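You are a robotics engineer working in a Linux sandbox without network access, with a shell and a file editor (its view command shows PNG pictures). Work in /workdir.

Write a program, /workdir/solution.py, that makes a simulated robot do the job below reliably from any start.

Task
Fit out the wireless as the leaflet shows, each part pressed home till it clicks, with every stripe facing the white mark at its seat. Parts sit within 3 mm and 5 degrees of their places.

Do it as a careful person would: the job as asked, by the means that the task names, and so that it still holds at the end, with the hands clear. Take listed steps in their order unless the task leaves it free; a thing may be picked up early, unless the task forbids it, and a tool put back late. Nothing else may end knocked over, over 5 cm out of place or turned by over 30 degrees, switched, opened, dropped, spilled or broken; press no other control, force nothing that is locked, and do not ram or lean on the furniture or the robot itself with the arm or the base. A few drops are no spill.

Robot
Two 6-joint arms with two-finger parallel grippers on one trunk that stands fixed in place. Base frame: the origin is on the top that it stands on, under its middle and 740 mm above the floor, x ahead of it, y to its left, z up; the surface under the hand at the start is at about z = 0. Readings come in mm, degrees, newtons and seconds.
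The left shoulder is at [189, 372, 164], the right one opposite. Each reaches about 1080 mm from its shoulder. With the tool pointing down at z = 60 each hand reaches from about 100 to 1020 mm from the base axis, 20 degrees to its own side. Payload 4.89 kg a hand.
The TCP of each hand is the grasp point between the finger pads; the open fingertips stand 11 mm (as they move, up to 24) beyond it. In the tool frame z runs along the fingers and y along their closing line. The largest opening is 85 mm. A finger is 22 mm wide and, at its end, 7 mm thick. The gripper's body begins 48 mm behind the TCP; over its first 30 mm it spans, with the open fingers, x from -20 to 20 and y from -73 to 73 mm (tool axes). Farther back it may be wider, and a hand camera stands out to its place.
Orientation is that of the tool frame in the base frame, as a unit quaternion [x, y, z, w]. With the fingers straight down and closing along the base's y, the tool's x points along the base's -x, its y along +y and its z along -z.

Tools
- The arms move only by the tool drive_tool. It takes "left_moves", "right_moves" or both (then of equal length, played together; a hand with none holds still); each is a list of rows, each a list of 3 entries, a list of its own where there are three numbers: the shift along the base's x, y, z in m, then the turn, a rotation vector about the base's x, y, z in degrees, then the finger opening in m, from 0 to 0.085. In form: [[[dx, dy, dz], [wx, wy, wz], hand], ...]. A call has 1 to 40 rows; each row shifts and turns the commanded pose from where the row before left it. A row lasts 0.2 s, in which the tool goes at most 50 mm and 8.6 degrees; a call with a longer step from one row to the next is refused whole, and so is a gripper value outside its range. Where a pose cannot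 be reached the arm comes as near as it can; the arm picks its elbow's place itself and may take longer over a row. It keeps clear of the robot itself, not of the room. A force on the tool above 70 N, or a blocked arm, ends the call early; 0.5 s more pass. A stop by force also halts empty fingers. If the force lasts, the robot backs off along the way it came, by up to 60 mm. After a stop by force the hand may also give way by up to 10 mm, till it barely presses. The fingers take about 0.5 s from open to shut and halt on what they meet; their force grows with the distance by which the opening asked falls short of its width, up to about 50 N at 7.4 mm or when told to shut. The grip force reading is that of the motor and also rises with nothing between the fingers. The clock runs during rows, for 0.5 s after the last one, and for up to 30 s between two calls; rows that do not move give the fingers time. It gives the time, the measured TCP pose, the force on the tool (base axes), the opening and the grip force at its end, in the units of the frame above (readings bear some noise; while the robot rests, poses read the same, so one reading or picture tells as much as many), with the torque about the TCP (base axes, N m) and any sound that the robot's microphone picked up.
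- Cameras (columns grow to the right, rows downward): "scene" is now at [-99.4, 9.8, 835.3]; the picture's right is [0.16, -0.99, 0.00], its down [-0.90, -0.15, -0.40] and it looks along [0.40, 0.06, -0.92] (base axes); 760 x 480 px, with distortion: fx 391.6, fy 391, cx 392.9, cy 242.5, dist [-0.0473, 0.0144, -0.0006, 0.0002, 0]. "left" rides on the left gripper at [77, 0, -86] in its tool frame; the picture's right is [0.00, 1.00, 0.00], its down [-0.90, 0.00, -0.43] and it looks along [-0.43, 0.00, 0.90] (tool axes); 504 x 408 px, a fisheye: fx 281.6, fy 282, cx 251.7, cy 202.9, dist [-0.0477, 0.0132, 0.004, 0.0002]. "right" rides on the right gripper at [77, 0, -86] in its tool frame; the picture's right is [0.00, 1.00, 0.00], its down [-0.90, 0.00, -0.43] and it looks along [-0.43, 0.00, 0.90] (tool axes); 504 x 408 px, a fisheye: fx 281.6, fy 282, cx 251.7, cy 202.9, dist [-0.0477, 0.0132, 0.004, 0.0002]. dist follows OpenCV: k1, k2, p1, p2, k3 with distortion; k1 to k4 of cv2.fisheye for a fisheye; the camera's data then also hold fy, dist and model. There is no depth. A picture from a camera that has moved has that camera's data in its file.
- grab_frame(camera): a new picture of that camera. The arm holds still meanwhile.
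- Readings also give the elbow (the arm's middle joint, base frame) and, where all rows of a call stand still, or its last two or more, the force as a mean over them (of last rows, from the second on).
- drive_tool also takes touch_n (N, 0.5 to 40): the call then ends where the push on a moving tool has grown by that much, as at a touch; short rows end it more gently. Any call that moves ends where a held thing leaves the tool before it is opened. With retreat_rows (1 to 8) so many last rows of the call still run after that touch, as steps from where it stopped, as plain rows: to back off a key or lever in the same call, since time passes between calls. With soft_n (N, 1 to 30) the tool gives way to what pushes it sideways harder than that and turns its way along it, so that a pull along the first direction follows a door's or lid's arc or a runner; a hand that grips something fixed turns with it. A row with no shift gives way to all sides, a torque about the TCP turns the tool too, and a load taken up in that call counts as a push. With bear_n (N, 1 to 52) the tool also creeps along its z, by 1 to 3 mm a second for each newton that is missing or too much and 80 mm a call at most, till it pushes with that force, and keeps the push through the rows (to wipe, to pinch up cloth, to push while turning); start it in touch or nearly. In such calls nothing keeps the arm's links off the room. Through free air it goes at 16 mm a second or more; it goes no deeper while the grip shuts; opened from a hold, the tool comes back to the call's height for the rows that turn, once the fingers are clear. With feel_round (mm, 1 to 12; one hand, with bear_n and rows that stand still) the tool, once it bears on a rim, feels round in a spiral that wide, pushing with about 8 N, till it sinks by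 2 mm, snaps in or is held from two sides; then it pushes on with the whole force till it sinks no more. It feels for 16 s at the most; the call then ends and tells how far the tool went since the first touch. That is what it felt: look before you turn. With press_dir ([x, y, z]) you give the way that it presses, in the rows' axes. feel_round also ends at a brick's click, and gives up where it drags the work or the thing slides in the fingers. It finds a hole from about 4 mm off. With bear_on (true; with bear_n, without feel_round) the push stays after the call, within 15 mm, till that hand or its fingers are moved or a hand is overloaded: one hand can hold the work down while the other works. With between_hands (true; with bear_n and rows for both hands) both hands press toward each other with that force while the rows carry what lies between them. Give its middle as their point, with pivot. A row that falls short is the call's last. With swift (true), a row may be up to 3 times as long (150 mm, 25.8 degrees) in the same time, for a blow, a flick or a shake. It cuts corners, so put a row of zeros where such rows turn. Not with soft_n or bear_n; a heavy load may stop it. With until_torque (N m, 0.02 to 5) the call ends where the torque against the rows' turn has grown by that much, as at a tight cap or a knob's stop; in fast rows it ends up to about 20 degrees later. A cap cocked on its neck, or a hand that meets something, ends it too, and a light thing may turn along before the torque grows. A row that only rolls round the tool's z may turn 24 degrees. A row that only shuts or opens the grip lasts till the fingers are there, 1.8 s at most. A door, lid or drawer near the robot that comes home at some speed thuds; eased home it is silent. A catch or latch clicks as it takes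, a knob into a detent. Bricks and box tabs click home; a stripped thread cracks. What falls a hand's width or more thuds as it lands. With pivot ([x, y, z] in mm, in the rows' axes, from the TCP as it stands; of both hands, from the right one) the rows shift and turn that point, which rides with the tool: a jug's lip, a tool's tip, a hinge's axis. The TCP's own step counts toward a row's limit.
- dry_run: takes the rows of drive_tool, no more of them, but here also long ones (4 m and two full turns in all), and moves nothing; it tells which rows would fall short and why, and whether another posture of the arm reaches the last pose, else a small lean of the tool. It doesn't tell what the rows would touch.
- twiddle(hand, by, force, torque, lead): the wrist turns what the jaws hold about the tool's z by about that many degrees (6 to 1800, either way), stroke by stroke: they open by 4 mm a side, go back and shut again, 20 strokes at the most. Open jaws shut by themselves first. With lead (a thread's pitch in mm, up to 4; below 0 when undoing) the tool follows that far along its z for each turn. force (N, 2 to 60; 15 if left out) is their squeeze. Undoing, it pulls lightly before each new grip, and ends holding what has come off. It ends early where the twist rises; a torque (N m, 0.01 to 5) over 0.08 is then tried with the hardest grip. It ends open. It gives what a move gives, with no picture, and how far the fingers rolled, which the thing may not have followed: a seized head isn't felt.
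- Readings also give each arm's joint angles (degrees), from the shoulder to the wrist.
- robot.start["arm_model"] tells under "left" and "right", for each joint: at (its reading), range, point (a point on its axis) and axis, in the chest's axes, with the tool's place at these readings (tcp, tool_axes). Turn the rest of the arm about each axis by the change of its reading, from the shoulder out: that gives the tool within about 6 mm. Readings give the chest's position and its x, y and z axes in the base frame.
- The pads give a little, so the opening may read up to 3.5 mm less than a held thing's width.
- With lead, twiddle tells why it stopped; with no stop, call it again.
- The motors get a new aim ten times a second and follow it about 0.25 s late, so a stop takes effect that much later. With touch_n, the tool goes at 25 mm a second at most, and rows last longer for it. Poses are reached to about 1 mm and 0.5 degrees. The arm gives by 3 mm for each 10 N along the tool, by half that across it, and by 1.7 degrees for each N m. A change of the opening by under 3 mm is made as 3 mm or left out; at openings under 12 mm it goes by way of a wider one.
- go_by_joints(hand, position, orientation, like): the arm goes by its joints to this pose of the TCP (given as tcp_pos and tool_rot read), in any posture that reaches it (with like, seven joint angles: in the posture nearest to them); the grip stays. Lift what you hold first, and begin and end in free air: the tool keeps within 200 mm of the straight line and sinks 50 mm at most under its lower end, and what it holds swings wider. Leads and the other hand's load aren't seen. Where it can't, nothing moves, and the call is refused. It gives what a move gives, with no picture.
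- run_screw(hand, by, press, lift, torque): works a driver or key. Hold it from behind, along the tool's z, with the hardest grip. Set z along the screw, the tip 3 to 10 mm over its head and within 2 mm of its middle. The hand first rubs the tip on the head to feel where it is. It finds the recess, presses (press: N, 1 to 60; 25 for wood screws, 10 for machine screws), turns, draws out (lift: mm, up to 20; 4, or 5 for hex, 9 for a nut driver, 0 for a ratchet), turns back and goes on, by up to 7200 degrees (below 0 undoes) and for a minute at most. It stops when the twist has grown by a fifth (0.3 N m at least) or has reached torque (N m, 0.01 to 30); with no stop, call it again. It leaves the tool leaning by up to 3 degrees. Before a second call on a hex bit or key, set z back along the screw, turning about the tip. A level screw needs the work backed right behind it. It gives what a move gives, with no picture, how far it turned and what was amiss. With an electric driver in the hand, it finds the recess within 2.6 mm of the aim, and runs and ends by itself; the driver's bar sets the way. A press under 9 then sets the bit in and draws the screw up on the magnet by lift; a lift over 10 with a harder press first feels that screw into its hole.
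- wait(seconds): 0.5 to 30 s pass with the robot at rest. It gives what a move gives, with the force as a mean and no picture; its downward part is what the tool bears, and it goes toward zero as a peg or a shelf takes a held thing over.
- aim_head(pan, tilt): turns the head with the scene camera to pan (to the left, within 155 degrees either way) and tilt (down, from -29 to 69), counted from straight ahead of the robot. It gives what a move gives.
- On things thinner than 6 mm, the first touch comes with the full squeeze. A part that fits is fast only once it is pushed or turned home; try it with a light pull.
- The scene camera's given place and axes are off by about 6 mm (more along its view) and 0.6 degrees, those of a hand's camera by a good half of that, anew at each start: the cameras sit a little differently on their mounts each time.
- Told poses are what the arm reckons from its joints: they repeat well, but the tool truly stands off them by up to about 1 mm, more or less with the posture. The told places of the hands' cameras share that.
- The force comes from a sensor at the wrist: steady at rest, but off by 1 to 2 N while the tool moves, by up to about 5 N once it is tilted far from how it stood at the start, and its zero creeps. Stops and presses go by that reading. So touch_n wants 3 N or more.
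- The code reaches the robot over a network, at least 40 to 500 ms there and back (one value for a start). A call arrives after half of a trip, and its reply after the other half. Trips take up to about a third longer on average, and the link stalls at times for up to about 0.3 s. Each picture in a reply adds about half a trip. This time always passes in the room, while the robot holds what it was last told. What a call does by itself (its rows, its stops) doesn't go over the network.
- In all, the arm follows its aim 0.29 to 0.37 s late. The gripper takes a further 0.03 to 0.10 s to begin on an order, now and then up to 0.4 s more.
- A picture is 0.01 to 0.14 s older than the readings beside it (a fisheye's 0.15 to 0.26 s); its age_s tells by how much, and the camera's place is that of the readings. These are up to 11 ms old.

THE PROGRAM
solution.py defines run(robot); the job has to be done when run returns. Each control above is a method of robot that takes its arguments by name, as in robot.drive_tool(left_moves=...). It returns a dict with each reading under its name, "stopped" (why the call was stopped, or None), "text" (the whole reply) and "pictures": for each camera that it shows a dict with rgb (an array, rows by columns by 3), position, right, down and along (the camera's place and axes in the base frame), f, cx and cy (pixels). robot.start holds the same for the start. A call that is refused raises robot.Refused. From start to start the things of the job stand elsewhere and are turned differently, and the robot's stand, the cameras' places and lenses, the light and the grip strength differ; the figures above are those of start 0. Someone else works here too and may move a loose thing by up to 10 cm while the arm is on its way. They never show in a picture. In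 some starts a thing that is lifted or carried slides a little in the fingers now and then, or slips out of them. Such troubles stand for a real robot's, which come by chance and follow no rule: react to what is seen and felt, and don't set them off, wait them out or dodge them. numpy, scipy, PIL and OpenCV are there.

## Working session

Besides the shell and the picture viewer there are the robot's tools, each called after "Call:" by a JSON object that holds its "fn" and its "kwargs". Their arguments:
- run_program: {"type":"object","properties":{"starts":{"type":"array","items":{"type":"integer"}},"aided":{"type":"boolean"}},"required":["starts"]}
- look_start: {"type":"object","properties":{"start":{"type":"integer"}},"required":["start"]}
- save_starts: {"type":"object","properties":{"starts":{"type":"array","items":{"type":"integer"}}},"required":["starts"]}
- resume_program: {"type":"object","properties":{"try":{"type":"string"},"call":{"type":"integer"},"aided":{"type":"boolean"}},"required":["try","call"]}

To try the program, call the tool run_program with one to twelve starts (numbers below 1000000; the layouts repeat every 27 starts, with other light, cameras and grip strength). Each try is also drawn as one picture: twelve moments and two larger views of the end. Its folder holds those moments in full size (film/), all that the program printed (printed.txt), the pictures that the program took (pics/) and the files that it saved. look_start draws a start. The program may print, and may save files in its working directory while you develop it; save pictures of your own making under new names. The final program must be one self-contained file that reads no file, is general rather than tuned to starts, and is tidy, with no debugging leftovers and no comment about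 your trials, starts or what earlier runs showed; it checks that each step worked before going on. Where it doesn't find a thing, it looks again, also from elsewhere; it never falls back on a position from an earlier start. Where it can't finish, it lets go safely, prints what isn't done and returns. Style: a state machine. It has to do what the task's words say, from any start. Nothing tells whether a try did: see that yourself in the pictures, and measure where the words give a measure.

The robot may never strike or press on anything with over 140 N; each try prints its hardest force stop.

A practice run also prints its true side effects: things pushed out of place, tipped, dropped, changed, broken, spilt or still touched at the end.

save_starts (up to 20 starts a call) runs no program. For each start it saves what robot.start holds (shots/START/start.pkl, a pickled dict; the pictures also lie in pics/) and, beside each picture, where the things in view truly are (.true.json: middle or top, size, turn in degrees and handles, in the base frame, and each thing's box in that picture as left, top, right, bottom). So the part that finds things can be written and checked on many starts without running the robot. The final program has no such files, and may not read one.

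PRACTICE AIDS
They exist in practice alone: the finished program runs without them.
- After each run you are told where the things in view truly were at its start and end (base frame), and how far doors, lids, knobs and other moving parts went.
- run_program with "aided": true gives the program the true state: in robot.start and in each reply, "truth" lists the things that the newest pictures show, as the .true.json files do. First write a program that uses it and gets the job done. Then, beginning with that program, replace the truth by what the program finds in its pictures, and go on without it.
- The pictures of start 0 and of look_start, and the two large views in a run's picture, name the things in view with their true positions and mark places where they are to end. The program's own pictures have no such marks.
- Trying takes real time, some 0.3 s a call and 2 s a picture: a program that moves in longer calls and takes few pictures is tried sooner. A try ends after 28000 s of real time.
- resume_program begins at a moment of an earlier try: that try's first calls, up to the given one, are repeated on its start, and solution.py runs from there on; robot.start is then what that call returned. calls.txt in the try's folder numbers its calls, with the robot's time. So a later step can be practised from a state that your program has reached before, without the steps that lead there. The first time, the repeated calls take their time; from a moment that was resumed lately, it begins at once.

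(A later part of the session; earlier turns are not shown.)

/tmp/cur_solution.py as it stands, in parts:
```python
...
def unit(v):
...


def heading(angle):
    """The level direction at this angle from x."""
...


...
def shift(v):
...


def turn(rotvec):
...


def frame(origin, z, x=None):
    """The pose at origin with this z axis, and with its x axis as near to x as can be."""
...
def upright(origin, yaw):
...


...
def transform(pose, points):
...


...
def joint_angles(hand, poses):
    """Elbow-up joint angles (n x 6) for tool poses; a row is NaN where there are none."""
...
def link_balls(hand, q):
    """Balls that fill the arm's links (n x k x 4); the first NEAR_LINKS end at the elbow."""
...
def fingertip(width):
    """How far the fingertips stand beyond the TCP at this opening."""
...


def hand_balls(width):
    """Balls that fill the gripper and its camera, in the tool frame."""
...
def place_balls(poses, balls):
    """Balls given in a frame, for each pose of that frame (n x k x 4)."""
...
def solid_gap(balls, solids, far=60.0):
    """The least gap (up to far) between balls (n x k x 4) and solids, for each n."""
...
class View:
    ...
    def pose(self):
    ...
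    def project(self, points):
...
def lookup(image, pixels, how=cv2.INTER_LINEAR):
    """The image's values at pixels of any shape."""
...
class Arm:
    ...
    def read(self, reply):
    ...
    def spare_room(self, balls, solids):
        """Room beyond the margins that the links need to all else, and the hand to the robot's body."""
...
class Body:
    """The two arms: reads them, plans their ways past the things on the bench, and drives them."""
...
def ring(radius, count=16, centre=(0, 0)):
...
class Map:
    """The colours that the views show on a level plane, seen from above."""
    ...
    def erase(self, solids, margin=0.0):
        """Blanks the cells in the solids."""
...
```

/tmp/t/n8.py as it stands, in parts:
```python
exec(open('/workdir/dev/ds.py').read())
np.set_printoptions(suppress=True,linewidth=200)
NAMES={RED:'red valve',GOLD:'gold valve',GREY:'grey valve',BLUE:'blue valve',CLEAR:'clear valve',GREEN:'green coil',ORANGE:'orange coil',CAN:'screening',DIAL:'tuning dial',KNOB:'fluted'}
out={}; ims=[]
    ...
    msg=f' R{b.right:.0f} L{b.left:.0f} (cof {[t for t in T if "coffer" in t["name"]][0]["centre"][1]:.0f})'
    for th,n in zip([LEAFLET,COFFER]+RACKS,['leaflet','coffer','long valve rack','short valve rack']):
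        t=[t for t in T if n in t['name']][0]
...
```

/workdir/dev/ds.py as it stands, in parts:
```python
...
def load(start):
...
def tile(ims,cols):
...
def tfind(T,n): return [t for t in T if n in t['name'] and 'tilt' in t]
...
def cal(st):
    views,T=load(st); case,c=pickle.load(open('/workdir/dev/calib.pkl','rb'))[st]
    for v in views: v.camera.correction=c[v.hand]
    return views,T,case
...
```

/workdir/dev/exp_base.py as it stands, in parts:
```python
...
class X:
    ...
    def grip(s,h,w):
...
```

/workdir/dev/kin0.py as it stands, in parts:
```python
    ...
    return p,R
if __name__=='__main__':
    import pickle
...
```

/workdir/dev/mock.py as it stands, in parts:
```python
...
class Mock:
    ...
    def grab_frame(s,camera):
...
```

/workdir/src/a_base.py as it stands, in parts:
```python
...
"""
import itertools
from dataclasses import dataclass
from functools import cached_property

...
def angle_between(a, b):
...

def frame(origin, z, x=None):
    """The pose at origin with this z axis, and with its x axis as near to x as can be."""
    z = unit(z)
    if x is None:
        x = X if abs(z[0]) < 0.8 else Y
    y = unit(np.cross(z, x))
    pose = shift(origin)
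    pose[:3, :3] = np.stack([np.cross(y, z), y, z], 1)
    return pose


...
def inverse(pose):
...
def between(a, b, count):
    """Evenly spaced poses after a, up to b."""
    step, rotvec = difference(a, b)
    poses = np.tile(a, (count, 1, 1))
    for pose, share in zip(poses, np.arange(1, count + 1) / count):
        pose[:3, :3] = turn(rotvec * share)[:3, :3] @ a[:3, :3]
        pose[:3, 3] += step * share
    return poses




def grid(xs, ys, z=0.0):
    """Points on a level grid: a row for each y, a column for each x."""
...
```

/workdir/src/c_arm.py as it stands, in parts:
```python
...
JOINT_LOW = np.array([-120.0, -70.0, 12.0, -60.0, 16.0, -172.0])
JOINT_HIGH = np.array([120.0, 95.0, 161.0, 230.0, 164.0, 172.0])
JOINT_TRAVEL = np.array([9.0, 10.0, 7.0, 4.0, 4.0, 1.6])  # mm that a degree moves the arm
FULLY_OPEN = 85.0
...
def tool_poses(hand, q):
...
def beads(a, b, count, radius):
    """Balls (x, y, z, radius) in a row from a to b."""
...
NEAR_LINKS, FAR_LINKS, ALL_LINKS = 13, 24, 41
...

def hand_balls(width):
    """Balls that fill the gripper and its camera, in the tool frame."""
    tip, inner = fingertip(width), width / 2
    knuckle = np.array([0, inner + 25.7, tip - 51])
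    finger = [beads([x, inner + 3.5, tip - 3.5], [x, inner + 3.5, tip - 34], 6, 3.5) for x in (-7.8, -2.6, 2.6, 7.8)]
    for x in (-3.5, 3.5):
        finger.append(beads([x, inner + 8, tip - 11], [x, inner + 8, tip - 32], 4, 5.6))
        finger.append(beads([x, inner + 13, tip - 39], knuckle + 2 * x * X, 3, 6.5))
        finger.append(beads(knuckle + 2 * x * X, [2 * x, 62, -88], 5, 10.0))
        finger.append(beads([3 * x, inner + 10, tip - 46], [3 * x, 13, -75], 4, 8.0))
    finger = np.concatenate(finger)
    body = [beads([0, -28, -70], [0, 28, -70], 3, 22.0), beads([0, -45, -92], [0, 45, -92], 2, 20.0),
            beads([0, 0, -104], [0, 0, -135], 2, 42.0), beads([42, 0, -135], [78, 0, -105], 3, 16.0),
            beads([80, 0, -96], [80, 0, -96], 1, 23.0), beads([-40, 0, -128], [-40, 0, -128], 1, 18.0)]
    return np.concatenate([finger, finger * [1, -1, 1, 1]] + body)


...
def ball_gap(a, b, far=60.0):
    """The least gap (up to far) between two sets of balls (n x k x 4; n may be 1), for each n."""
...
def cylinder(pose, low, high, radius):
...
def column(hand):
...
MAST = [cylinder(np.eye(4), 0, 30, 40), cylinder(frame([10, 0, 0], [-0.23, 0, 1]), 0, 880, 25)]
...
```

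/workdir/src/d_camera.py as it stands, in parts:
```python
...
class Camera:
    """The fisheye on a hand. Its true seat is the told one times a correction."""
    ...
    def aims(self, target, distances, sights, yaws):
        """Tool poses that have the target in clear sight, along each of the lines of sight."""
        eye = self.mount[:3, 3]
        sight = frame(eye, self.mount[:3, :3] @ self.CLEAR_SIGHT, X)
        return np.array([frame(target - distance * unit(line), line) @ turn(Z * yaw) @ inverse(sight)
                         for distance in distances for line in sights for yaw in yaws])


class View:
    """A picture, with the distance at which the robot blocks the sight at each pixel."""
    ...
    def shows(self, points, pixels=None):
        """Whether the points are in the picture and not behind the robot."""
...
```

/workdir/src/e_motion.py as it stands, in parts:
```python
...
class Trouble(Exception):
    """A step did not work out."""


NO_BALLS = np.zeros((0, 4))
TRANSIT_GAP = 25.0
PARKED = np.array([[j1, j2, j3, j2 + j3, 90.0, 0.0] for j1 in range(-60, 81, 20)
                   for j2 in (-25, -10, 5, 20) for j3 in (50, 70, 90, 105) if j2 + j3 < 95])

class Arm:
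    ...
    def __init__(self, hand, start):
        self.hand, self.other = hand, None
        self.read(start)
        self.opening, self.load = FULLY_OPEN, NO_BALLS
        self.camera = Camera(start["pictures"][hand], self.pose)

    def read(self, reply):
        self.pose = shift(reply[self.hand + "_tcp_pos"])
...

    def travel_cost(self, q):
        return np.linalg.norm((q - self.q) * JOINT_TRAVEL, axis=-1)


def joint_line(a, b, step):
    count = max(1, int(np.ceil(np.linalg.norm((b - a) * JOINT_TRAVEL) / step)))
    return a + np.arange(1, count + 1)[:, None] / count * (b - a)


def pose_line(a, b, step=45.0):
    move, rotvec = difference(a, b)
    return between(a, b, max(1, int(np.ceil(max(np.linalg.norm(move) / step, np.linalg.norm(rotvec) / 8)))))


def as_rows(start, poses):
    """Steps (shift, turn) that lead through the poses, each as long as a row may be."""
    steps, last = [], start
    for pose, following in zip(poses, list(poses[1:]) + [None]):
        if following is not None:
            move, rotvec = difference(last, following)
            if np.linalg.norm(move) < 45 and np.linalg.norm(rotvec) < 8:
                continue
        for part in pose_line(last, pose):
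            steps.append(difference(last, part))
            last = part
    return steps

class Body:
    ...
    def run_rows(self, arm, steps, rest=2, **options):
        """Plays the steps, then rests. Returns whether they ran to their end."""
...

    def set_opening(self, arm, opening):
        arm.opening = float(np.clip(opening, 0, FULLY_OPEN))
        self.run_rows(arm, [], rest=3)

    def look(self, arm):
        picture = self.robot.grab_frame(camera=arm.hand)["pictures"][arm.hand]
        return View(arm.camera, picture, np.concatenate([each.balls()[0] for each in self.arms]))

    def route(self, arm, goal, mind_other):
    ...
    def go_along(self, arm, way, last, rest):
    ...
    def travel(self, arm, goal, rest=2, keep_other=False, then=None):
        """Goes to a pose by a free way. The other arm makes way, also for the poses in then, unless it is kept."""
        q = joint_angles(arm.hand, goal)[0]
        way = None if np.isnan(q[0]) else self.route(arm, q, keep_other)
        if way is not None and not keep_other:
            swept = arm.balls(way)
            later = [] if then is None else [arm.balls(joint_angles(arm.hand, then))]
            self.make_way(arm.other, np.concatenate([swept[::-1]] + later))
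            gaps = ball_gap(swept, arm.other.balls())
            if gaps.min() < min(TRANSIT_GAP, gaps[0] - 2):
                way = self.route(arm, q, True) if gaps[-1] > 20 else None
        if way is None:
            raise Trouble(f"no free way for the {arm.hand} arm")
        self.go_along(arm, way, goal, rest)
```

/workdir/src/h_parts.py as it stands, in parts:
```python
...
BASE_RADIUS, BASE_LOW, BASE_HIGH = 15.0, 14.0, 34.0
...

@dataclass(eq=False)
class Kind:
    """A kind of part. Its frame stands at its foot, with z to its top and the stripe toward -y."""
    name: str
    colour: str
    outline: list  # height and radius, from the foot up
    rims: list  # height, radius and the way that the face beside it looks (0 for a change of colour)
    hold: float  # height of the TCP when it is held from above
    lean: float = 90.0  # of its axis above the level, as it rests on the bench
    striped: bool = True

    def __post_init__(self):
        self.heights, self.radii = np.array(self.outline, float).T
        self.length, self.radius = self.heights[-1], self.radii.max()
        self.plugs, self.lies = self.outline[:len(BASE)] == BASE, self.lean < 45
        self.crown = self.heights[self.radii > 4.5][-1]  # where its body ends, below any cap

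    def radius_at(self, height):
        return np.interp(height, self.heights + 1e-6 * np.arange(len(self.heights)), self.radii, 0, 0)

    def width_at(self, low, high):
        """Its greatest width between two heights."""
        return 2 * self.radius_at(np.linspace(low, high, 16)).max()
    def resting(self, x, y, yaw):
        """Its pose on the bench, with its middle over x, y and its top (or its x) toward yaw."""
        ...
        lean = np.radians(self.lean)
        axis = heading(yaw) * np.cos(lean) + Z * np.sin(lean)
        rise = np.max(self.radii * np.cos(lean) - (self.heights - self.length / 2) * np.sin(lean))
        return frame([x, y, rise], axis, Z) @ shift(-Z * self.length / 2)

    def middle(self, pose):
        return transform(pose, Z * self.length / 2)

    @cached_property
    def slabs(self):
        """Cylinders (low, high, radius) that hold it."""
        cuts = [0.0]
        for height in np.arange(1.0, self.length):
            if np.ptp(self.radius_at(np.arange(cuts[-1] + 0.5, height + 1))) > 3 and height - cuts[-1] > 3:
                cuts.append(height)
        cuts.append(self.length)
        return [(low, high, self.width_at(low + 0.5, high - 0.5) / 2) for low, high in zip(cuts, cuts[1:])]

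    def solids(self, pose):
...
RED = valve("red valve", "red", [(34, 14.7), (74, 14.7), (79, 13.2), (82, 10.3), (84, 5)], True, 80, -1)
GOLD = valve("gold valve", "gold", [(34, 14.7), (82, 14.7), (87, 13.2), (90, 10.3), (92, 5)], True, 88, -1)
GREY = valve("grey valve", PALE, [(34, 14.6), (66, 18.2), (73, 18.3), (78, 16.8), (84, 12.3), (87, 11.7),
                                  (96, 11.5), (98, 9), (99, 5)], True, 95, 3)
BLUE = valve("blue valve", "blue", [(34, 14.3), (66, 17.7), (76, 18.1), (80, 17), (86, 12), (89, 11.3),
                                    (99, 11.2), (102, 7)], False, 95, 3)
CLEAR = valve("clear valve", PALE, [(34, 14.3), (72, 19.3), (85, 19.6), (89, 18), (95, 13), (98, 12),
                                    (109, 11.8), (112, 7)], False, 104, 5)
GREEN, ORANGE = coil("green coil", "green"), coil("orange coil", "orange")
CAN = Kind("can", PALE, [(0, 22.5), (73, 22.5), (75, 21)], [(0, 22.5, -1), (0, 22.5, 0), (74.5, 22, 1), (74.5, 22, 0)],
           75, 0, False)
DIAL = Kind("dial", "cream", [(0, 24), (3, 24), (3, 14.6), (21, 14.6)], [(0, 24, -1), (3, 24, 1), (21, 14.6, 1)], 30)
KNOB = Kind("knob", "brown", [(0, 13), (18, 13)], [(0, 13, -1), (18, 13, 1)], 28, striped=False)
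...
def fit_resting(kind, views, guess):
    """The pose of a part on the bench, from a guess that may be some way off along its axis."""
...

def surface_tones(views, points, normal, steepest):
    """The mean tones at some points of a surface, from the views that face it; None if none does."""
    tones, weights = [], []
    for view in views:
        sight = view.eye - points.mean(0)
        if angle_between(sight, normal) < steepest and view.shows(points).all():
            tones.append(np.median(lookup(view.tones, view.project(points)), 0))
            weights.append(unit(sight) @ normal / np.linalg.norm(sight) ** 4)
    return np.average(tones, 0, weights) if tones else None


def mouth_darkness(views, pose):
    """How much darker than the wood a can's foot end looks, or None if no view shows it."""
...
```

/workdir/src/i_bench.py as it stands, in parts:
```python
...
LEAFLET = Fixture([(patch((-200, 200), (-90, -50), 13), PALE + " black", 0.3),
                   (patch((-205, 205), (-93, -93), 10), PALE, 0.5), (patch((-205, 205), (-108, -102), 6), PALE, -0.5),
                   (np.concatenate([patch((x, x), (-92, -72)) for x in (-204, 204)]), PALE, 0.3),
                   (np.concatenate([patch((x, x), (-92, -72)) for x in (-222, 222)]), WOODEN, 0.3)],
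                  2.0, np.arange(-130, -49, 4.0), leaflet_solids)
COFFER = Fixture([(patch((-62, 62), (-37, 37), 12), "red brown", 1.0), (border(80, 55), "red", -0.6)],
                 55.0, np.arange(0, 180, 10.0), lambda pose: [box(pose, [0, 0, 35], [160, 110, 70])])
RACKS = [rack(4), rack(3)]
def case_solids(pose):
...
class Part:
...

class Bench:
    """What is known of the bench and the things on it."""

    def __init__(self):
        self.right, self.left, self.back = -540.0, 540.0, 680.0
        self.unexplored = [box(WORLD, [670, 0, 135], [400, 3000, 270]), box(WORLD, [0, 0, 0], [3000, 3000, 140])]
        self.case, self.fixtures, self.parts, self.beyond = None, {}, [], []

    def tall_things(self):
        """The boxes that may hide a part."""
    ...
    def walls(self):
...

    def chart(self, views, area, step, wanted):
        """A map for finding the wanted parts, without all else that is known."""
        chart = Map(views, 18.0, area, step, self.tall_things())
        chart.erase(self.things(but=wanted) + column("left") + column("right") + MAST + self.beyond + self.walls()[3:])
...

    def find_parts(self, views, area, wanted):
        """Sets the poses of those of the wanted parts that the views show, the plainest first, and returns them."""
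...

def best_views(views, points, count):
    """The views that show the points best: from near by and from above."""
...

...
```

View /workdir/v/a.png

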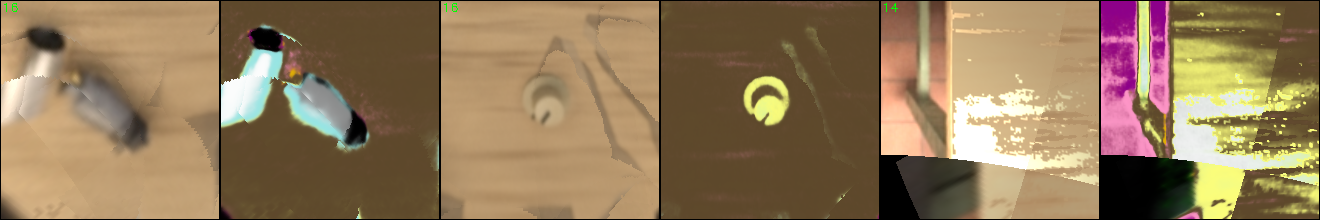

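```bash
cd /workdir && python3 - <<'E'
p='/workdir/src/h_parts.py'; s=open(p).read()
a=s.index("def surface_tones")
s=s[:a]+'''def mouth_darkness(view, pose):
    """How much darker than the wood a can's foot end looks."""
    disc = np.column_stack([np.concatenate([ring(8, 8), ring(14, 12)]), np.zeros(20)])
    return -np.median(lookup(view.tones, view.project(transform(pose, disc)))[:, 0])


def shows_anode(view, pose):
    """Whether a pale valve is darker along its middle than at its flanks, as only the clear one is."""
    middle = transform(pose, np.arange(56, 78, 2.0)[:, None] * Z)
    side = unit(np.cross(view.eye - pose[:3, 3], pose[:3, 2]))
    core, flanks = (np.median(lookup(view.tones, view.project(middle + np.multiply.outer(offsets, side)[:, None]))[..., 0])
                    for offsets in ([-2, 0, 2], [-13, -10, 10, 13]))
    return core - flanks < -0.07
'''
s=s.replace('''(96, 11.5), (98, 9), (99, 5)], True, 95, 3)''','''(96, 11.5), (98, 9), (99, 5)], True, 83, 3)''').replace("(99, 11.2), (102, 7)], False, 95, 3)","(99, 11.2), (102, 7)], False, 84, 3)").replace("(109, 11.8), (112, 7)], False, 104, 5)","(109, 11.8), (112, 7)], False, 92, 5)")
open(p,'w').write(s)
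E
cat > src/j_grips.py <<'E'


# ---------------------------------------------------------------- choosing grips

APPROACH = 70.0  # the straight way along the fingers to a grip


@dataclass
class Grip:
    """A way to hold a part: the tool's pose in the part's frame."""
    tool: np.ndarray
    width: float
    opening: float
    cost: float
    aside: float = 0.0  # how far the open hand stands off the part's middle, along its closing line


def cross_grip(kind, height, side, flip, pitch, depth):
    """The fingers come from this side of the part and reach past its axis by depth."""
    width = kind.width_at(height - 10, height + 10)
    axis_point = frame(Z * height, -heading(side), Z if flip else -Z)
    return axis_point @ turn(Y * pitch) @ shift(Z * (depth - fingertip(width))), width


def top_grip(kind, roll):
    width = kind.width_at(kind.hold - 22, kind.hold + 12)
    return frame(Z * kind.hold, -Z, heading(roll)), width


def grip_heights(kind):
    """Where a part may be held crosswise so that its top stays free, each with a cost."""
    best = 23.0 if kind.plugs else 16.0
    heights = np.arange(best - 6, kind.hold - 34, 6.0)
    return [(height, 0.5 * abs(height - best) + 8 * (kind.width_at(height - 10, height + 10) > 2 * kind.radius_at(best) + 1))
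            for height in heights]


def pick_grips(kind):
    """All the grips to try on a part that rests on the bench, the best first."""
    spares = [(22, 0, 0), (12, 0, 4), (12, -3, 6), (12, 3, 6), (6, 0, 10)]  # opening beyond the width, aside, cost
    if kind.lies:
        holds = [(*cross_grip(kind, height, side, flip, pitch, depth), cost + 0.4 * abs(side) + 4 * flip + 0.25 * abs(pitch) + shallow)
                 for height, cost in grip_heights(kind) for side in (0, -12, 12, -24, 24) for flip in (0, 1)
                 for pitch in (0, -15, 15, -30, 30, -45, 45) for depth, shallow in ((10, 0), (5, 8))]
    else:
        holds = [(*top_grip(kind, roll), 0.0) for roll in range(0, 360, 10)]
    return sorted((Grip(tool, width, width + spare, cost + extra, aside) for tool, width, cost in holds
                   for spare, aside, extra in spares), key=lambda grip: grip.cost)
E
cat > /tmp/t/n11.py <<'E'
exec(open('/workdir/dev/ds.py').read())
exec(open('/workdir/dev/mock.py').read())
K={'red':RED,'gold':GOLD,'grey':GREY,'blue':BLUE,'clear':CLEAR,'green':GREEN,'orange':ORANGE,'screening':CAN,'tuning':DIAL,'fluted':KNOB}
poses=pickle.load(open('/workdir/dev/poses.pkl','rb')); calib=pickle.load(open('/workdir/dev/calib.pkl','rb'))
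def world(st):
    T=pickle.load(open(glob.glob(f'/workdir/runs/01[123]_start{st}/log.pkl')[0],'rb'))['truth']
    b=Bench(); b.unexplored=[]; b.case=calib[st][0]; up=lambda t:upright([*t['centre'][:2],0],t['yaw'])
    b.fixtures[LEAFLET]=up(tfind(T,'leaflet')[0]); c=[t for t in T if 'coffer' in t['name']][0]; b.fixtures[COFFER]=upright([*c['centre'][:2],0],-84)
    b.fixtures[RACKS[0]]=up(tfind(T,'long valve rack')[0])@shift(-30*X); b.fixtures[RACKS[1]]=up(tfind(T,'short valve rack')[0])
    b.right=c['centre'][1]-220; b.left=max(540,c['centre'][1]+1135)
    order=[RED,GOLD,GREY,BLUE,CLEAR,GREEN,ORANGE,CAN,DIAL,KNOB]
    b.parts=sorted([Part(K[n],shift(np.r_[(c-K[n].middle(P))[:2],0])@P) for n,P,c in poses[st]],key=lambda p:order.index(p.kind))
    return b,Body(Mock(globals(),st),b)
if __name__=='__main__' and len(sys.argv)>1:
  GR={k:pick_grips(k) for k in K.values()}
  for st in eval(sys.argv[1]):
    b,body=world(st); msg=f'{st} n{len(b.parts)}'
    for part in list(b.parts):
        grips=GR[part.kind]; tools=np.array([part.pose@g.tool@shift(Y*g.aside) for g in grips]); best=(-99,)
        things=b.things(but=[part]); solids=b.solids(but=[part])
        for arm in body.arms:
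            q=joint_angles(arm.hand,tools); ok=~np.isnan(q[:,0]+joint_angles(arm.hand,tools@shift(-Z*APPROACH))[:,0])
            for op in {g.opening for g in grips}:
                i=np.flatnonzero(ok&(np.array([g.opening for g in grips])==op))
                if not len(i): continue
                hb=place_balls(tools[i],hand_balls(op)); gap=solid_gap(hb,things,20)
                floor=np.minimum((hb[...,2]-hb[...,3]).min(1),(lambda h:(h[...,2]-h[...,3]).min(1))(place_balls(tools[i],hand_balls(grips[i[0]].width))))
                gap[floor<1.5]=-99; j=np.argsort(-np.minimum(gap,6)+.001*np.array([grips[k].cost for k in i]))[:120]
                room=arm.spare_room(np.concatenate([link_balls(arm.hand,q[i[j]]),hb[j]],1),solids); room=np.minimum(room,solid_gap(hb[j],b.walls()[1:])-5)
                for jj,r in zip(j,room):
                    if r>0: best=max(best,(min(gap[jj],6),-grips[i[jj]].cost,arm.hand)); break
        if best[0]<3 or -best[1]>25: msg+=f' [{part.kind.name} gap {best[0]:.1f} c{-best[1] if len(best)>1 else 0:.0f}]'
        b.parts.remove(part)
    print(msg,flush=True)
E
(python3 /tmp/t/n11.py "range(0,14)" > /tmp/t/o1 & python3 /tmp/t/n11.py "range(14,27)" > /tmp/t/o2; wait; cat /tmp/t/o1 /tmp/t/o2)
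```

```text
0 n12 [gold valve gap 5.0 c43] [knob gap -99.0 c0]
1 n12 [red valve gap 4.0 c39] [gold valve gap 0.0 c33] [blue valve gap 6.0 c38]
2 n12
3 n12
4 n12 [blue valve gap 5.0 c39]
5 n12 [gold valve gap 0.0 c28]
6 n12 [red valve gap 3.0 c31] [grey valve gap 6.0 c42] [blue valve gap 5.0 c38]
7 n12 [knob gap -99.0 c0]
8 n12
9 n12
10 n12
11 n12 [knob gap -99.0 c0]
12 n12
13 n12
14 n12 [blue valve gap 6.0 c39]
15 n12 [green coil gap 6.0 c28]
16 n12
17 n12 [knob gap -99.0 c0]
18 n12
19 n12
20 n12 [knob gap -99.0 c0]
21 n12
22 n12
23 n12
24 n12 [grey valve gap 6.0 c38]
25 n12 [grey valve gap 6.0 c38]
26 n12
```

```bash
cd /workdir && python3 - <<'E'
import json
d=json.load(open('shots/0/pics/000_scene.true.json'))
print(d.keys())
for k in d:
    if k!='things': print(k,str(d[k])[:1500])
print([ (t['name'],[k for k in t if k not in('name','centre','size','yaw','tilt','box','foot_top_z')]) for t in d['things']])
E
ls runs; tail -30 runs/010_start*/printed.txt | cut -c1-330; cat build.py
```

```text
dict_keys(['time_s', 'things'])
time_s 0.0
[('wireless case', []), ('red valve', []), ('gold valve', []), ('grey valve', []), ('clear valve', []), ('blue valve', []), ('green coil', []), ('screening can', []), ('orange coil', []), ('screening can', []), ('fluted knob', []), ('fluted knob', []), ('tuning dial', []), ('wireless leaflet', []), ('stall preserve', []), ('short valve rack', [])]
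003_start9
004_start9
005_start9
006_start9
007_start36
008_start36
009_start0
009_start1
009_start2
010_start8
011_start0
011_start1
011_start2
011_start3
011_start4
011_start5
011_start6
011_start7
011_start8
012_start10
012_start11
012_start12
012_start13
012_start14
012_start15
012_start16
012_start17
012_start9
013_start18
013_start19
013_start20
013_start21
013_start22
013_start23
013_start24
013_start25
013_start26
  thick 13.400000000000006
go t=41.2 right p=[310.0, -172.2, 42.3] F=[0.2, 0.0, -0.4] T=[-0.01, 0.03, 0.01] w=45.2 g=0.0 stop= {}
go t=42.3 right p=[309.7, -191.0, 32.5] F=[0.1, 0.6, 0.2] T=[-0.09, 0.03, 0.01] w=45.2 g=0.1 stop= {}
side 10 t=46.4 right p=[309.9, -162.0, 32.5] F=[0.2, -1.5, -0.6] T=[0.04, 0.01, 0.01] w=45.2 g=0.0 stop=stopped in row 17 (right hand): the force on the tool changed by as much as {}
  thick 14.5
go t=47.5 right p=[309.5, -173.7, 32.6] F=[0.2, 0.4, -0.3] T=[-0.06, 0.04, 0.0] w=45.2 g=0.1 stop= {}
go t=48.6 right p=[310.2, -190.2, 25.8] F=[0.5, 0.2, 0.1] T=[-0.04, 0.08, 0.01] w=45.2 g=0.1 stop= {}
side 3 t=51.9 right p=[311.3, -169.3, 25.8] F=[0.6, -0.1, 0.5] T=[0.01, 0.07, 0.0] w=45.2 g=0.1 stop=stopped in row 13 (right hand): the force on the tool changed by as much as {}
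  thick 21.80000000000001
go t=53.0 right p=[310.5, -181.3, 25.7] F=[0.1, 0.5, 0.0] T=[-0.07, 0.01, 0.0] w=45.2 g=0.1 stop= {}
go t=54.9 right p=[350.2, -200.3, 149.3] F=[-0.5, 0.1, -0.3] T=[0.0, -0.07, 0.0] w=45.2 g=0.0 stop= {}
go t=56.8 right p=[344.9, -229.6, 35.6] F=[-0.4, 0.0, 0.2] T=[0.01, -0.07, 0.01] w=85.2 g=0.0 stop= {}
table t=61.3 right p=[345.0, -229.8, 10.9] F=[0.5, 0.3, 0.9] T=[-0.01, 0.04, 0.01] w=85.2 g=0.4 stop=stopped in row 19 (right hand): the force on the tool changed by as much as {}
  tip 85 10.9 10.999081077550898
go t=62.4 right p=[345.0, -229.9, 26.0] F=[0.2, 0.3, -0.6] T=[-0.05, 0.02, 0.0] w=85.2 g=0.1 stop= {}
go t=63.9 right p=[344.7, -230.0, 34.5] F=[0.4, -0.1, -0.4] T=[0.0, 0.06, 0.0] w=60.0 g=0.1 stop= {}
table t=67.2 right p=[344.5, -229.8, 19.1] F=[0.3, 0.4, 1.1] T=[-0.05, 0.01, 0.03] w=60.0 g=0.2 stop=stopped in row 13 (right hand): the force on the tool changed by as much as {}
  tip 60 19.1 19.303086194735116
go t=68.3 right p=[345.5, -230.0, 33.7] F=[0.0, -0.3, -0.3] T=[0.03, 0.01, 0.01] w=60.0 g=0.0 stop= {}
go t=69.8 right p=[344.3, -230.0, 35.4] F=[-0.2, 0.1, -0.5] T=[-0.02, -0.03, 0.0] w=45.2 g=0.1 stop= {}
table t=72.8 right p=[344.5, -230.0, 21.5] F=[-0.3, 0.1, 1.3] T=[-0.03, -0.02, 0.01] w=45.2 g=0.1 stop=stopped in row 11 (right hand): the force on the tool changed by as much as {}
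  tip 45 21.5 22.332442468588816
go t=73.8 right p=[344.2, -230.1, 37.0] F=[-0.3, 0.7, -0.4] T=[-0.11, -0.05, 0.0] w=45.2 g=0.2 stop= {}
go t=75.3 right p=[345.5, -230.2, 34.8] F=[0.0, 0.4, -0.1] T=[-0.07, -0.01, 0.02] w=30.0 g=0.0 stop= {}
table t=78.1 right p=[345.4, -230.1, 23.6] F=[0.2, 0.3, 0.5] T=[-0.04, 0.03, 0.02] w=30.0 g=0.0 stop=stopped in row 10 (right hand): the force on the tool changed by as much as {}
  tip 30 23.6 24.210444442688633
go t=79.2 right p=[345.0, -230.1, 38.6] F=[0.3, 0.4, -0.6] T=[-0.07, 0.05, 0.01] w=30.0 g=0.1 stop= {}
go t=81.8 right p=[400.5, -329.9, 329.5] F=[0.4, 0.7, -0.4] T=[-0.11, 0.06, 0.0] w=50.0 g=0.0 stop= {}
grip t=83.5 left p=[400.4, 330.0, 330.3] F=[-0.4, -0.5, -0.1] T=[0.07, -0.07, 0.0] w=50.4 g=0.0 stop= {}
grip t=128.1 right p=[400.6, -329.9, 329.4] F=[0.4, 0.3, -0.5] T=[-0.05, 0.05, 0.0] w=50.0 g=0.1 stop= {}
import glob,sys
parts=sorted(glob.glob('src/*.py'))
open(sys.argv[1] if len(sys.argv)>1 else 'solution.py','w').write(''.join(open(p).read() for p in parts).rstrip()+'\n')
```

```bash
cd /workdir && python3 - <<'E'
p='/workdir/src/e_motion.py'; s=open(p).read()
s=s.replace('''    """A step did not work out."""

''','''    """A step did not work out."""


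class NoWay(Trouble):
    """No free way leads to a pose; nothing has been run into."""

''')
s=s.replace('''        self.opening, self.load = FULLY_OPEN, NO_BALLS
        self.camera = Camera(start["pictures"][hand], self.pose)
''','''        self.opening, self.load = FULLY_OPEN, NO_BALLS
        self.camera = Camera(start["pictures"][hand], self.pose)
        self.side = 1 if hand == "left" else -1
''')
s=s.replace('''    def travel_cost(self, q):
        return np.linalg.norm((q - self.q) * JOINT_TRAVEL, axis=-1)

''','''    def travel_cost(self, q):
        """The length of the way to each posture, with an extra for those near the joints' limits."""
        spare = np.minimum(q - JOINT_LOW, JOINT_HIGH - q)
        return np.linalg.norm((q - self.q) * JOINT_TRAVEL, axis=-1) + 25 * np.maximum(CRAMPED - spare, 0).sum(-1)

    def reach(self, poses, back=0.0):
        """Joint angles for the poses; NaN unless the hand can also draw back from them by so much."""
        q = joint_angles(self.hand, poses)
        if back:
            q[~(np.abs(joint_angles(self.hand, poses @ shift(-Z * back)) - q).max(1) < 60)] = np.nan
        return q

    def fits(self, q, solids, gap, tool=None):
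        """Whether the arm has room at each posture, with this gap round its hand."""
        balls = self.balls(q, tool)
        return (self.spare_room(balls, solids) > 0) & (solid_gap(balls[:, ALL_LINKS:], solids) > gap)


def in_order(costs, test, most=1500):
    """The indices that pass the test, the cheapest first; the test is given them in batches."""
    order = np.argsort(costs)[:min(most, np.isfinite(costs).sum())]
    for first in range(0, len(order), 40):
        batch = order[first:first + 40]
        yield from batch[test(batch)]

''')
s=s.replace("TRANSIT_GAP = 25.0\n","TRANSIT_GAP = 25.0\nCRAMPED = np.array([10, 10, 10, 10, 25, 6])  # degrees from the limits\n")
s=s.replace('''    def set_opening(self, arm, opening):
        arm.opening = float(np.clip(opening, 0, FULLY_OPEN))
        self.run_rows(arm, [], rest=3)

    def look(self, arm):
        picture = self.robot.grab_frame(camera=arm.hand)["pictures"][arm.hand]
        return View(arm.camera, picture, np.concatenate([each.balls()[0] for each in self.arms]))
''','''    def feel(self, arm, goal, force):
        """Goes slowly toward a pose. Returns whether a touch ended the way."""
        return not self.run_rows(arm, as_rows(arm.pose, pose_line(arm.pose, goal, 20)), touch_n=force)

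    def roll(self, arm, angle):
        """Turns the last joint to this angle."""
        by = angle - arm.q[5]
        count = int(np.ceil(abs(by) / 20))
        if count and not self.run_rows(arm, [(np.zeros(3), arm.pose[:3, 2] * by / count)] * count, 3):
            raise Trouble(f"the {arm.hand} hand was stopped: {self.stopped}")

    def set_opening(self, arm, opening):
        opening = float(np.clip(opening, 0, FULLY_OPEN))
        if abs(opening - arm.opening) > 0.5:
            arm.opening = opening
            self.run_rows(arm, [], rest=3)

    def look(self, arm):
        picture = self.robot.grab_frame(camera=arm.hand)["pictures"][arm.hand]
        return View(arm.camera, picture, np.concatenate([each.balls(tool=hand_balls(each.width))[0] for each in self.arms]))
''')
s=s.replace('''            raise Trouble(f"no free way for the {arm.hand} arm")
        self.go_along(arm, way, goal, rest)''','''            raise NoWay(f"no free way for the {arm.hand} arm")
        self.go_along(arm, way, goal, rest)

    def travel_to_any(self, goals, **options):
        """Goes to the first of the goals (arm, pose) to which there is a way, and returns that arm."""
        for arm, pose in itertools.islice(goals, 6):
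            try:
                self.travel(arm, pose, **options)
                return arm
            except NoWay:
                continue
        raise NoWay("no place to go to can be reached")

    def viewpoints(self, arms, target, distances, sights, costs=0.0, clear_of=None):
        """Arms and poses that show the target along one of the sights, the handiest first.

        The costs go with the sights. With clear_of, hand and sight keep clear of those balls.
        """
        yaws, solids = np.arange(0, 360, 24), self.bench.solids()
        costs = np.tile(np.repeat(np.broadcast_to(costs, len(sights)), len(yaws)), len(distances))

        def options(arm):
            poses = arm.camera.aims(target, distances, sights, yaws)
            q, eyes = arm.reach(poses), (poses @ arm.camera.mount)[:, :3, 3]

            def test(batch):
                balls, out = arm.balls(q[batch]), eyes[batch] - target
                sight = beads(target + 45 * unit(out), target + 0.7 * out, 6, 14)
                good = arm.fits(q[batch], solids, TRANSIT_GAP - 5) & (ball_gap(sight, balls[:, :ALL_LINKS]) > 10)
                good &= solid_gap(sight, column("left") + column("right") + MAST + self.bench.tall_things()) > 0
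                if clear_of is not None:
                    good &= (ball_gap(balls, clear_of[None]) > TRANSIT_GAP) & (ball_gap(sight, clear_of[None]) > 0)
                return good

            total = arm.travel_cost(q) + costs
            return ((total[i], arm.hand, i, arm, poses[i]) for i in in_order(total, test))

        return (option[-2:] for option in heapq.merge(*map(options, arms)))''')
open(p,'w').write(s)
p='/workdir/src/a_base.py'; s=open(p).read()
s=s.replace("import itertools\n","import heapq\nimport itertools\n").replace("    return poses\n\n\n\n\ndef grid","    return poses\n\n\ndef grid")
s+='''

def leaning(lean, sides):
    """Lines of sight that lean from straight down, so as to look from each of the sides."""
    return -Z * np.cos(np.radians(lean)) - heading(np.asarray(sides, float)) * np.sin(np.radians(lean))
'''
open(p,'w').write(s)
p='/workdir/src/c_arm.py'; s=open(p).read()
s="\n\n"+s
open(p,'w').write(s)
p='/workdir/src/d_camera.py'; s=open(p).read()
s=s.replace('''        return np.array([frame(target - distance * unit(line), line) @ turn(Z * yaw) @ inverse(sight)
                         for distance in distances for line in sights for yaw in yaws])''','''        lines = np.array([frame(target - distance * unit(line), line) for distance in distances for line in sights])
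        return (lines[:, None] @ spins(yaws) @ inverse(sight)).reshape(-1, 4, 4)''')
open(p,'w').write(s)
p='/workdir/src/a_base.py'; s=open(p).read()
s=s.replace('''def frame(origin, z, x=None):''','''def spins(angles):
    return np.array([turn(Z * angle) for angle in angles])


def frame(origin, z, x=None):''')
open(p,'w').write(s)

p='/workdir/src/h_parts.py'; s=open(p).read()
s=s.replace("(21, 14.6, 1)], 30)","(21, 14.6, 1)], 31)")
s+='''

def shade_round(view, pose, angles):
    """The brightness of a base at these angles round its axis."""
    points = heading(angles) * (BASE_RADIUS + 0.4) + np.arange(17.0, 31.5, 1.5)[:, None, None] * Z
    return np.median(lookup(view.grey, view.project(transform(pose, points))), 0)


def stripe_in(shades):
    """The index at which a stripe stands out most from shades taken a degree apart, and by how much it does."""
    core, flank = np.convolve(shades, np.ones(11) / 11, "same"), np.convolve(shades, np.ones(5) / 5, "same")
    contrast = core[15:-15] - np.maximum(flank[2:-28], flank[28:-2])
    best = 15 + contrast.argmax()
    near = np.arange(best - 13, best + 14)
    weights = np.clip(shades[near] - core[best] + 0.7 * contrast.max(), 0, 0.5 * abs(contrast.max())) + 1e-9
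    return near @ weights / weights.sum(), contrast.max()


def dial_turned(views, pose):
    """The dial's pose, turned so that its -y lies along the black stripe; and how plainly that shows."""
    stripe = np.array([[0, -r, 21.0] for r in np.arange(2, 13.0)] + [[0, -r, 4.0] for r in np.arange(17, 23.0)])
    across = np.array([-3.2, -1.0, 1.0, 3.2])[:, None, None] * X

    def contrast(yaws, offsets):
        local = stripe + across + np.multiply.outer(offsets, X)[:, None, None]
        points = transform(pose, np.einsum("aij,bcdj->abcdi", spins(yaws)[:, :3, :3], local))
        total = 0.0
        for view in views:
            shades = lookup(view.grey, view.project(points))
            total += np.mean((shades[:, :, 0] + shades[:, :, 3] - shades[:, :, 1] - shades[:, :, 2]) / 2, 2)
        return total.max(1) / len(views)

    yaws = np.arange(0, 360, 4.0)
    yaws = yaws[contrast(yaws, np.array([-1.0, 0, 1])).argmax()] + np.arange(-10, 10.1, 0.5)
    scores = contrast(yaws, np.arange(-1.2, 1.3, 0.2))
    return pose @ turn(Z * yaws[scores.argmax()]), scores.max()
'''
open(p,'w').write(s)

p='/workdir/src/i_bench.py'; s=open(p).read()
a=s.index("@dataclass(eq=False)\nclass Part:"); b=s.index("class Bench:")
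s=s[:a]+'''@dataclass(eq=False)
class Part:
    kind: Kind
    pose: np.ndarray = None  # where it was last seen to rest; None while it is held or lost
    score: float = 0.0  # how plainly it was seen there
    seat: np.ndarray = None  # its pose in the case's frame, once it is seated
    mouth_known: bool = False  # whether the foot of a can's pose is surely its open end

    @property
    def middle(self):
        return self.kind.middle(self.pose)

    def distance(self, point):
        return 150.0 if self.pose is None else np.linalg.norm(self.middle - point)

    def seen_at(self, pose, score):
        self.mouth_known &= self.distance(self.kind.middle(pose)) < 25
        turned = self.mouth_known and pose[:3, 2] @ self.pose[:3, 2] < 0
        self.pose, self.score = self.kind.end_for_end(pose) if turned else pose, score


'''+s[b:]
a=s.index("    def chart(self"); b=s.index("def best_views")
s=s[:a]+'''    def find_parts(self, views, area, wanted, blank=()):
        """Sets the poses of those of the wanted parts that the views show, the plainest first, and returns them."""
        chart = Map(views, 18.0, area, 2.5, self.tall_things())
        chart.erase(self.things(but=wanted) + column("left") + column("right") + MAST + self.beyond + list(blank))
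        wanted, found = list(wanted), []
        best = {kind: search(kind, chart, views) for kind in {part.kind for part in wanted}}
        while wanted:
            kind = max(best, key=lambda kind: best[kind][0] * (1.0 if kind.lies else 0.6))
            score, pose = best.pop(kind)
            part = min((part for part in wanted if part.kind is kind), key=lambda part: part.distance(kind.middle(pose)))
            wanted.remove(part)
            if score > (0.7 if part.distance(kind.middle(pose)) < 25 or part.pose is None else 0.95):
                part.seen_at(pose, score)
                found.append(part)
                chart.erase([cylinder(pose, 0, kind.length, kind.radius)], 3.0)
            for other in {part.kind for part in wanted}:
                if other is kind or np.linalg.norm(other.middle(best[other][1]) - kind.middle(pose)) < 75:
                    best[other] = search(other, chart, views)
        return found

    def loose_parts(self):
        return [part for part in self.parts if part.seat is None]

    def find_parts_near(self, view, point, reach=150.0):
        wanted = [part for part in self.loose_parts() if part.distance(point) <= reach]
        return self.find_parts([view], (point[0] - reach, point[0] + reach, point[1] - reach, point[1] + reach), wanted)


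def search(kind, chart, views):
    """The best score for this kind of part, by its colours and its outline, and the pose that has it."""
    score, place = chart.best(kind.pattern, 7, np.arange(0, 360, 12.0) if kind.lies or kind.striped else np.array([0, 15.0]))
    pose = kind.resting(*place)
    if score < 0.3:
        return score, pose
    views = best_views(views, transform(pose, [0 * Z, Z * kind.length]), 2)
    pose, share = fit_resting(kind, views, pose)
    if kind in (GREY, CLEAR) and shows_anode(views[0], pose) != (kind is CLEAR):
        score -= 0.5
    if kind is DIAL:
        pose, contrast = dial_turned(views[:1], pose)
        score += min(contrast, 0.4) - 0.15
    return score + 0.5 * share, pose


'''+s[b:]
open(p,'w').write(s)
p='/workdir/src/h_parts.py'; s=open(p).read()
s=s.replace('''    @cached_property
    def slabs''','''    def end_for_end(self, pose):
        return pose @ shift(Z * self.length) @ turn(X * 180)

    @cached_property
    def slabs''')
open(p,'w').write(s)
E
cat > src/j_grips.py <<'E'


# ---------------------------------------------------------------- choosing grips and places

APPROACH = 70.0  # the straight way along the fingers to a grip
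RELEASE = 8.0  # how much the fingers open to let a seated part go


@dataclass
class Grip:
    """A way to hold a part: the tool's pose in the part's frame, and the hand's opening on the way there."""
    tool: np.ndarray
    width: float
    opening: float
    cost: float = 0.0


def cross_grip(kind, height, side, flip=False, pitch=0.0, depth=10.0):
    """The fingers come from this side of the part and reach past its axis by depth."""
    width = kind.width_at(height - 10, height + 10)
    tool = frame(Z * height, -heading(side), Z if flip else -Z) @ turn(Y * pitch) @ shift(Z * (depth - fingertip(width)))
    return Grip(tool, width, width + 22, 4 * flip + 0.25 * abs(pitch) + 1.6 * (10 - depth))


def top_grip(kind, roll, pitch=0.0):
    """The fingers come from the part's top; a pitch turns the hand about the middle of what they hold."""
    width = kind.width_at(kind.hold - 22, kind.hold + 12)
    tool = frame(Z * (kind.hold - 16), -Z, heading(roll)) @ turn(Y * pitch) @ shift(-Z * (16 + 0.15 * abs(pitch)))
    return Grip(tool, width, width + 20, 0.8 * abs(pitch))


def foot_height(kind):
    """Where a part is best held crosswise."""
    return 23.0 if kind.plugs else 17.0


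@cache
def pick_grips(kind, top_free):
    """The grips for a part that rests on the bench; with top_free, those that leave its top to the other hand."""
    if kind.lies:
        best, grips = foot_height(kind), []
        for height in np.arange(best - 6, kind.hold - 36, 6.0) if top_free else np.arange(6, kind.length - 4, 8.0):
            for side, *rest in itertools.product((0, -12, 12, -24, 24), (False, True), (0, -15, 15, -30, 30, -45, 45), (10, 5)):
                grips.append(cross_grip(kind, height, side, *rest))
                grips[-1].cost += 0.4 * abs(side) + 0.6 * abs(height - best) * top_free
    else:
        grips = [top_grip(kind, roll, pitch) for roll in range(0, 360, 10) for pitch in (0, -12, 12, -24, 24, -36, 36)]
    spares = [(22, 0, 0), (12, 0, 4), (12, -3, 6), (12, 3, 6), (6, 0, 10)]  # opening beyond the width, offset, cost
    return [Grip(grip.tool @ shift(Y * aside), grip.width, grip.width + spare, grip.cost + cost)
            for grip in grips for spare, aside, cost in spares]


def plan_pick(arms, bench, part, grips, useful=None, least_gap=2.0):
    """The arm and the grip that take a resting part best, or None; useful(arm, grip) may rule some out."""
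    tools = part.pose @ np.array([grip.tool for grip in grips])
    solids = bench.solids(but=[part])
    floor, others, own = solids[:1], solids[1:], part.kind.solids(part.pose)
    options = [(arm, arm.reach(tools, APPROACH)) for arm in arms]
    costs = np.concatenate([arm.travel_cost(q) / 100 + [grip.cost for grip in grips] for arm, q in options])
    order = np.argsort(costs)[:np.isfinite(costs).sum()]
    best_cost, best = np.inf, None
    for first in range(0, len(order), 200):
        batch = order[first:first + 200]
        if costs[batch[0]] > best_cost:
            break
        chosen = batch % len(grips)
        opened, shut = (np.array([hand_balls(getattr(grips[i], name)) for i in chosen]) for name in ("opening", "width"))
        for balls in (opened, shut):
            balls[..., :3] = balls[..., :3] @ tools[chosen, :3, :3].transpose(0, 2, 1) + tools[chosen, None, :3, 3]
        gap = np.minimum(solid_gap(opened, others, 12.0), solid_gap(opened, own, 12.0) + 4)
        good = (gap > least_gap) & (solid_gap(shut, floor) > 1.5) & (solid_gap(shut, own) > -2.5)
        total = np.where(good, costs[batch] + 0.5 * np.maximum(9 - gap, 0) ** 2, np.inf)
        for k in np.argsort(total):
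            if total[k] >= best_cost:
                break
            (arm, _), grip = options[batch[k] // len(grips)], grips[chosen[k]]
            way = arm.reach(tools[chosen[k]] @ np.array([shift(-Z * back) for back in (0, 12, 30, APPROACH)]))
            if arm.fits(way, solids, min(least_gap, 1.0), hand_balls(grip.opening)).all() and (not useful or useful(arm, grip)):
                best_cost, best = total[k], (arm, grip)
    return best


def seat_costs(arm, bench, tools, width, hover):
    """The cost of each of the tool poses over a seat; infinite where the arm can't come down to it from the hover."""
    solids, hand = bench.solids(), hand_balls(width + RELEASE)
    q = [arm.reach(shift(Z * height) @ tools) for height in (0, hover / 3, hover)]
    good = np.abs(q[0] - q[2]).max(1) < 60
    for postures in q:
        good[good] = ~np.isnan(postures[good, 0])
        if good.any():
            good[good] = arm.fits(postures[good], solids, 2.0, hand)
    costs = np.full(len(tools), np.inf)
    if good.any():
        gap = solid_gap(place_balls(tools[good], hand), solids, 15.0)
        costs[good] = arm.travel_cost(q[2][good]) + 60 * (15 - gap)
    return costs


def meeting_poses(bench, upper):
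    """Poses in mid-air for a part whose top leans toward the upper arm, and what speaks against each."""
    places = np.array(list(itertools.product((230, 310, 390), range(-300, 301, 100), (120, 180, 250))), float)
    places = places[solid_gap(np.insert(places, 3, 0, 1)[:, None], bench.solids(), 99.0) > 65]
    axes = np.concatenate([-leaning(lean, upper.side * np.array([50, 70, 90, 115, 140])) for lean in (30, 45, 60)])
    turns = (np.array([frame(0 * Z, axis) for axis in axes])[:, None] @ spins(range(0, 360, 20))).reshape(-1, 4, 4)
    poses = np.tile(turns, (len(places), 1, 1))
    poses[:, :3, 3] = np.repeat(places, len(turns), 0)
    over_case = case_solids(bench.case)[0].distance(poses[:, :3, 3] * [1, 1, 0]) < 50
    return poses, 2 * poses[:, 2, 3] + 500 * over_case + 5 * np.abs(angle_between(poses[:, :3, 2], Z) - 45)


def plan_pass(giver, bench, held, grips, upper):
    """Ways to pass a part on: its pose in mid-air and the taker's grip, the best first."""
    taker, solids = giver.other, bench.solids()
    giving = place_balls(inverse(held), np.concatenate([hand_balls(giver.width), hand_balls(giver.width + 22)]))
    backs = np.array([shift(-Z * back) for back in (0, 20, 45)])
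    gaps = np.array([ball_gap(place_balls(grip.tool @ backs, hand_balls(grip.opening)), giving).min() for grip in grips])
    grips = [(grip, 30 * grip.cost + 60 * max(12 - gap, 0)) for grip, gap in zip(grips, gaps) if gap > 3]
    if not grips:
        return
    poses, costs = meeting_poses(bench, upper)
    tools = poses @ inverse(held)
    q = giver.reach(tools, APPROACH)
    keep = ~np.isnan(q[:, 0]) & (tools[:, 2, 2] < -0.4)
    poses, q, costs = poses[keep], q[keep], costs[keep] + giver.travel_cost(q[keep])
    tools = np.concatenate([poses @ grip.tool for grip, _ in grips])
    taking = taker.reach(tools, APPROACH)
    total = np.concatenate([costs + cost for _, cost in grips]) + taker.travel_cost(taking)
    total[tools[:, 2, 2] > -0.4] = np.inf
    hand = hand_balls(grips[0][0].opening)

    def test(batch):
        gives, takes = q[batch % len(q)], taking[batch]
        good = giver.fits(gives, solids, TRANSIT_GAP) & taker.fits(takes, solids, TRANSIT_GAP, hand)
        if good.any():
            a, b = giver.balls(gives[good]), taker.balls(takes[good], hand)
            backed = [arm.reach(tool_poses(arm.hand, at[good]) @ shift(-Z * APPROACH)) for arm, at in ((giver, gives), (taker, takes))]
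            good[good] = ((ball_gap(a[:, :ALL_LINKS], b) > 30) & (ball_gap(a, b[:, :ALL_LINKS]) > 30)
                          & giver.fits(backed[0], solids, 15) & taker.fits(backed[1], solids, 15, hand))
        return good

    for i in in_order(total, test, 4000):
        yield poses[i % len(q)], grips[i // len(q)][0]


def plan_resting(arm, bench, kind, held):
    """Poses on free wood where the arm can lay a part down and both arms reach it, the best first."""
    places = grid(np.arange(200, 481, 35), np.arange(-450, 451, 35), 20).reshape(-1, 3)
    solids = bench.solids()
    room = solid_gap(np.insert(places, 3, 0, 1)[:, None], solids[1:] + column("left") + column("right"), 110.0)
    places, room = places[np.argsort(-room + 0.05 * np.abs(places[:, 1]))[:12]], None
    poses = np.array([kind.resting(x, y, yaw) for x, y, _ in places for yaw in range(0, 360, 30)])
    turns = spins(range(0, 360, 6) if kind.lies else [0])
    poses = poses @ turns[np.argmin((poses[0] @ turns @ inverse(held))[:, 2, 2])]
    tools = poses @ inverse(held)
    q, hand = arm.reach(tools, APPROACH), hand_balls(arm.width + 16)
    gaps = solid_gap(place_balls(tools, np.concatenate([hand, arm.load])), solids[1:], 50.0)
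    for i in in_order(arm.travel_cost(q) - 40 * gaps, lambda batch: arm.fits(q[batch], solids, 1.0, hand) & (gaps[batch] > 10)):
        yield poses[i]
E
python3 - <<'E'
p='/workdir/src/c_arm.py'; s=open(p).read()
s=s.replace('''def hand_balls(width):
    """Balls that fill the gripper and its camera, in the tool frame."""
''','''@lru_cache(200)
def hand_balls(width):
    """Balls that fill the gripper and its camera, in the tool frame."""
''')
open(p,'w').write(s)
p='/workdir/src/a_base.py'; s=open(p).read()
s=s.replace("from functools import cached_property","from functools import cached_property, lru_cache")
open(p,'w').write(s)
p='/workdir/src/j_grips.py'; s=open(p).read()
s=s.replace("@cache\n","@lru_cache(2)\n").replace("    places, room = places[np.argsort(-room + 0.05 * np.abs(places[:, 1]))[:12]], None","    places = places[np.argsort(0.05 * np.abs(places[:, 1]) - room)[:12]]")
open(p,'w').write(s)
E
df -h /workdir | tail -1; du -sh runs; ls runs/013_start18 runs/013_start18/pics | head -20
```

```text
/dev/vda        252G  2.5G   79G   4% /
954M	runs
runs/013_start18:
calls.txt
film
film.png
log.pkl
pics
printed.txt
solution.py

runs/013_start18/pics:
000_left.json
000_left.png
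000_right.json
000_right.png
000_scene.json
000_scene.png
002_left.json
002_left.png
004_right.json
004_right.png
```

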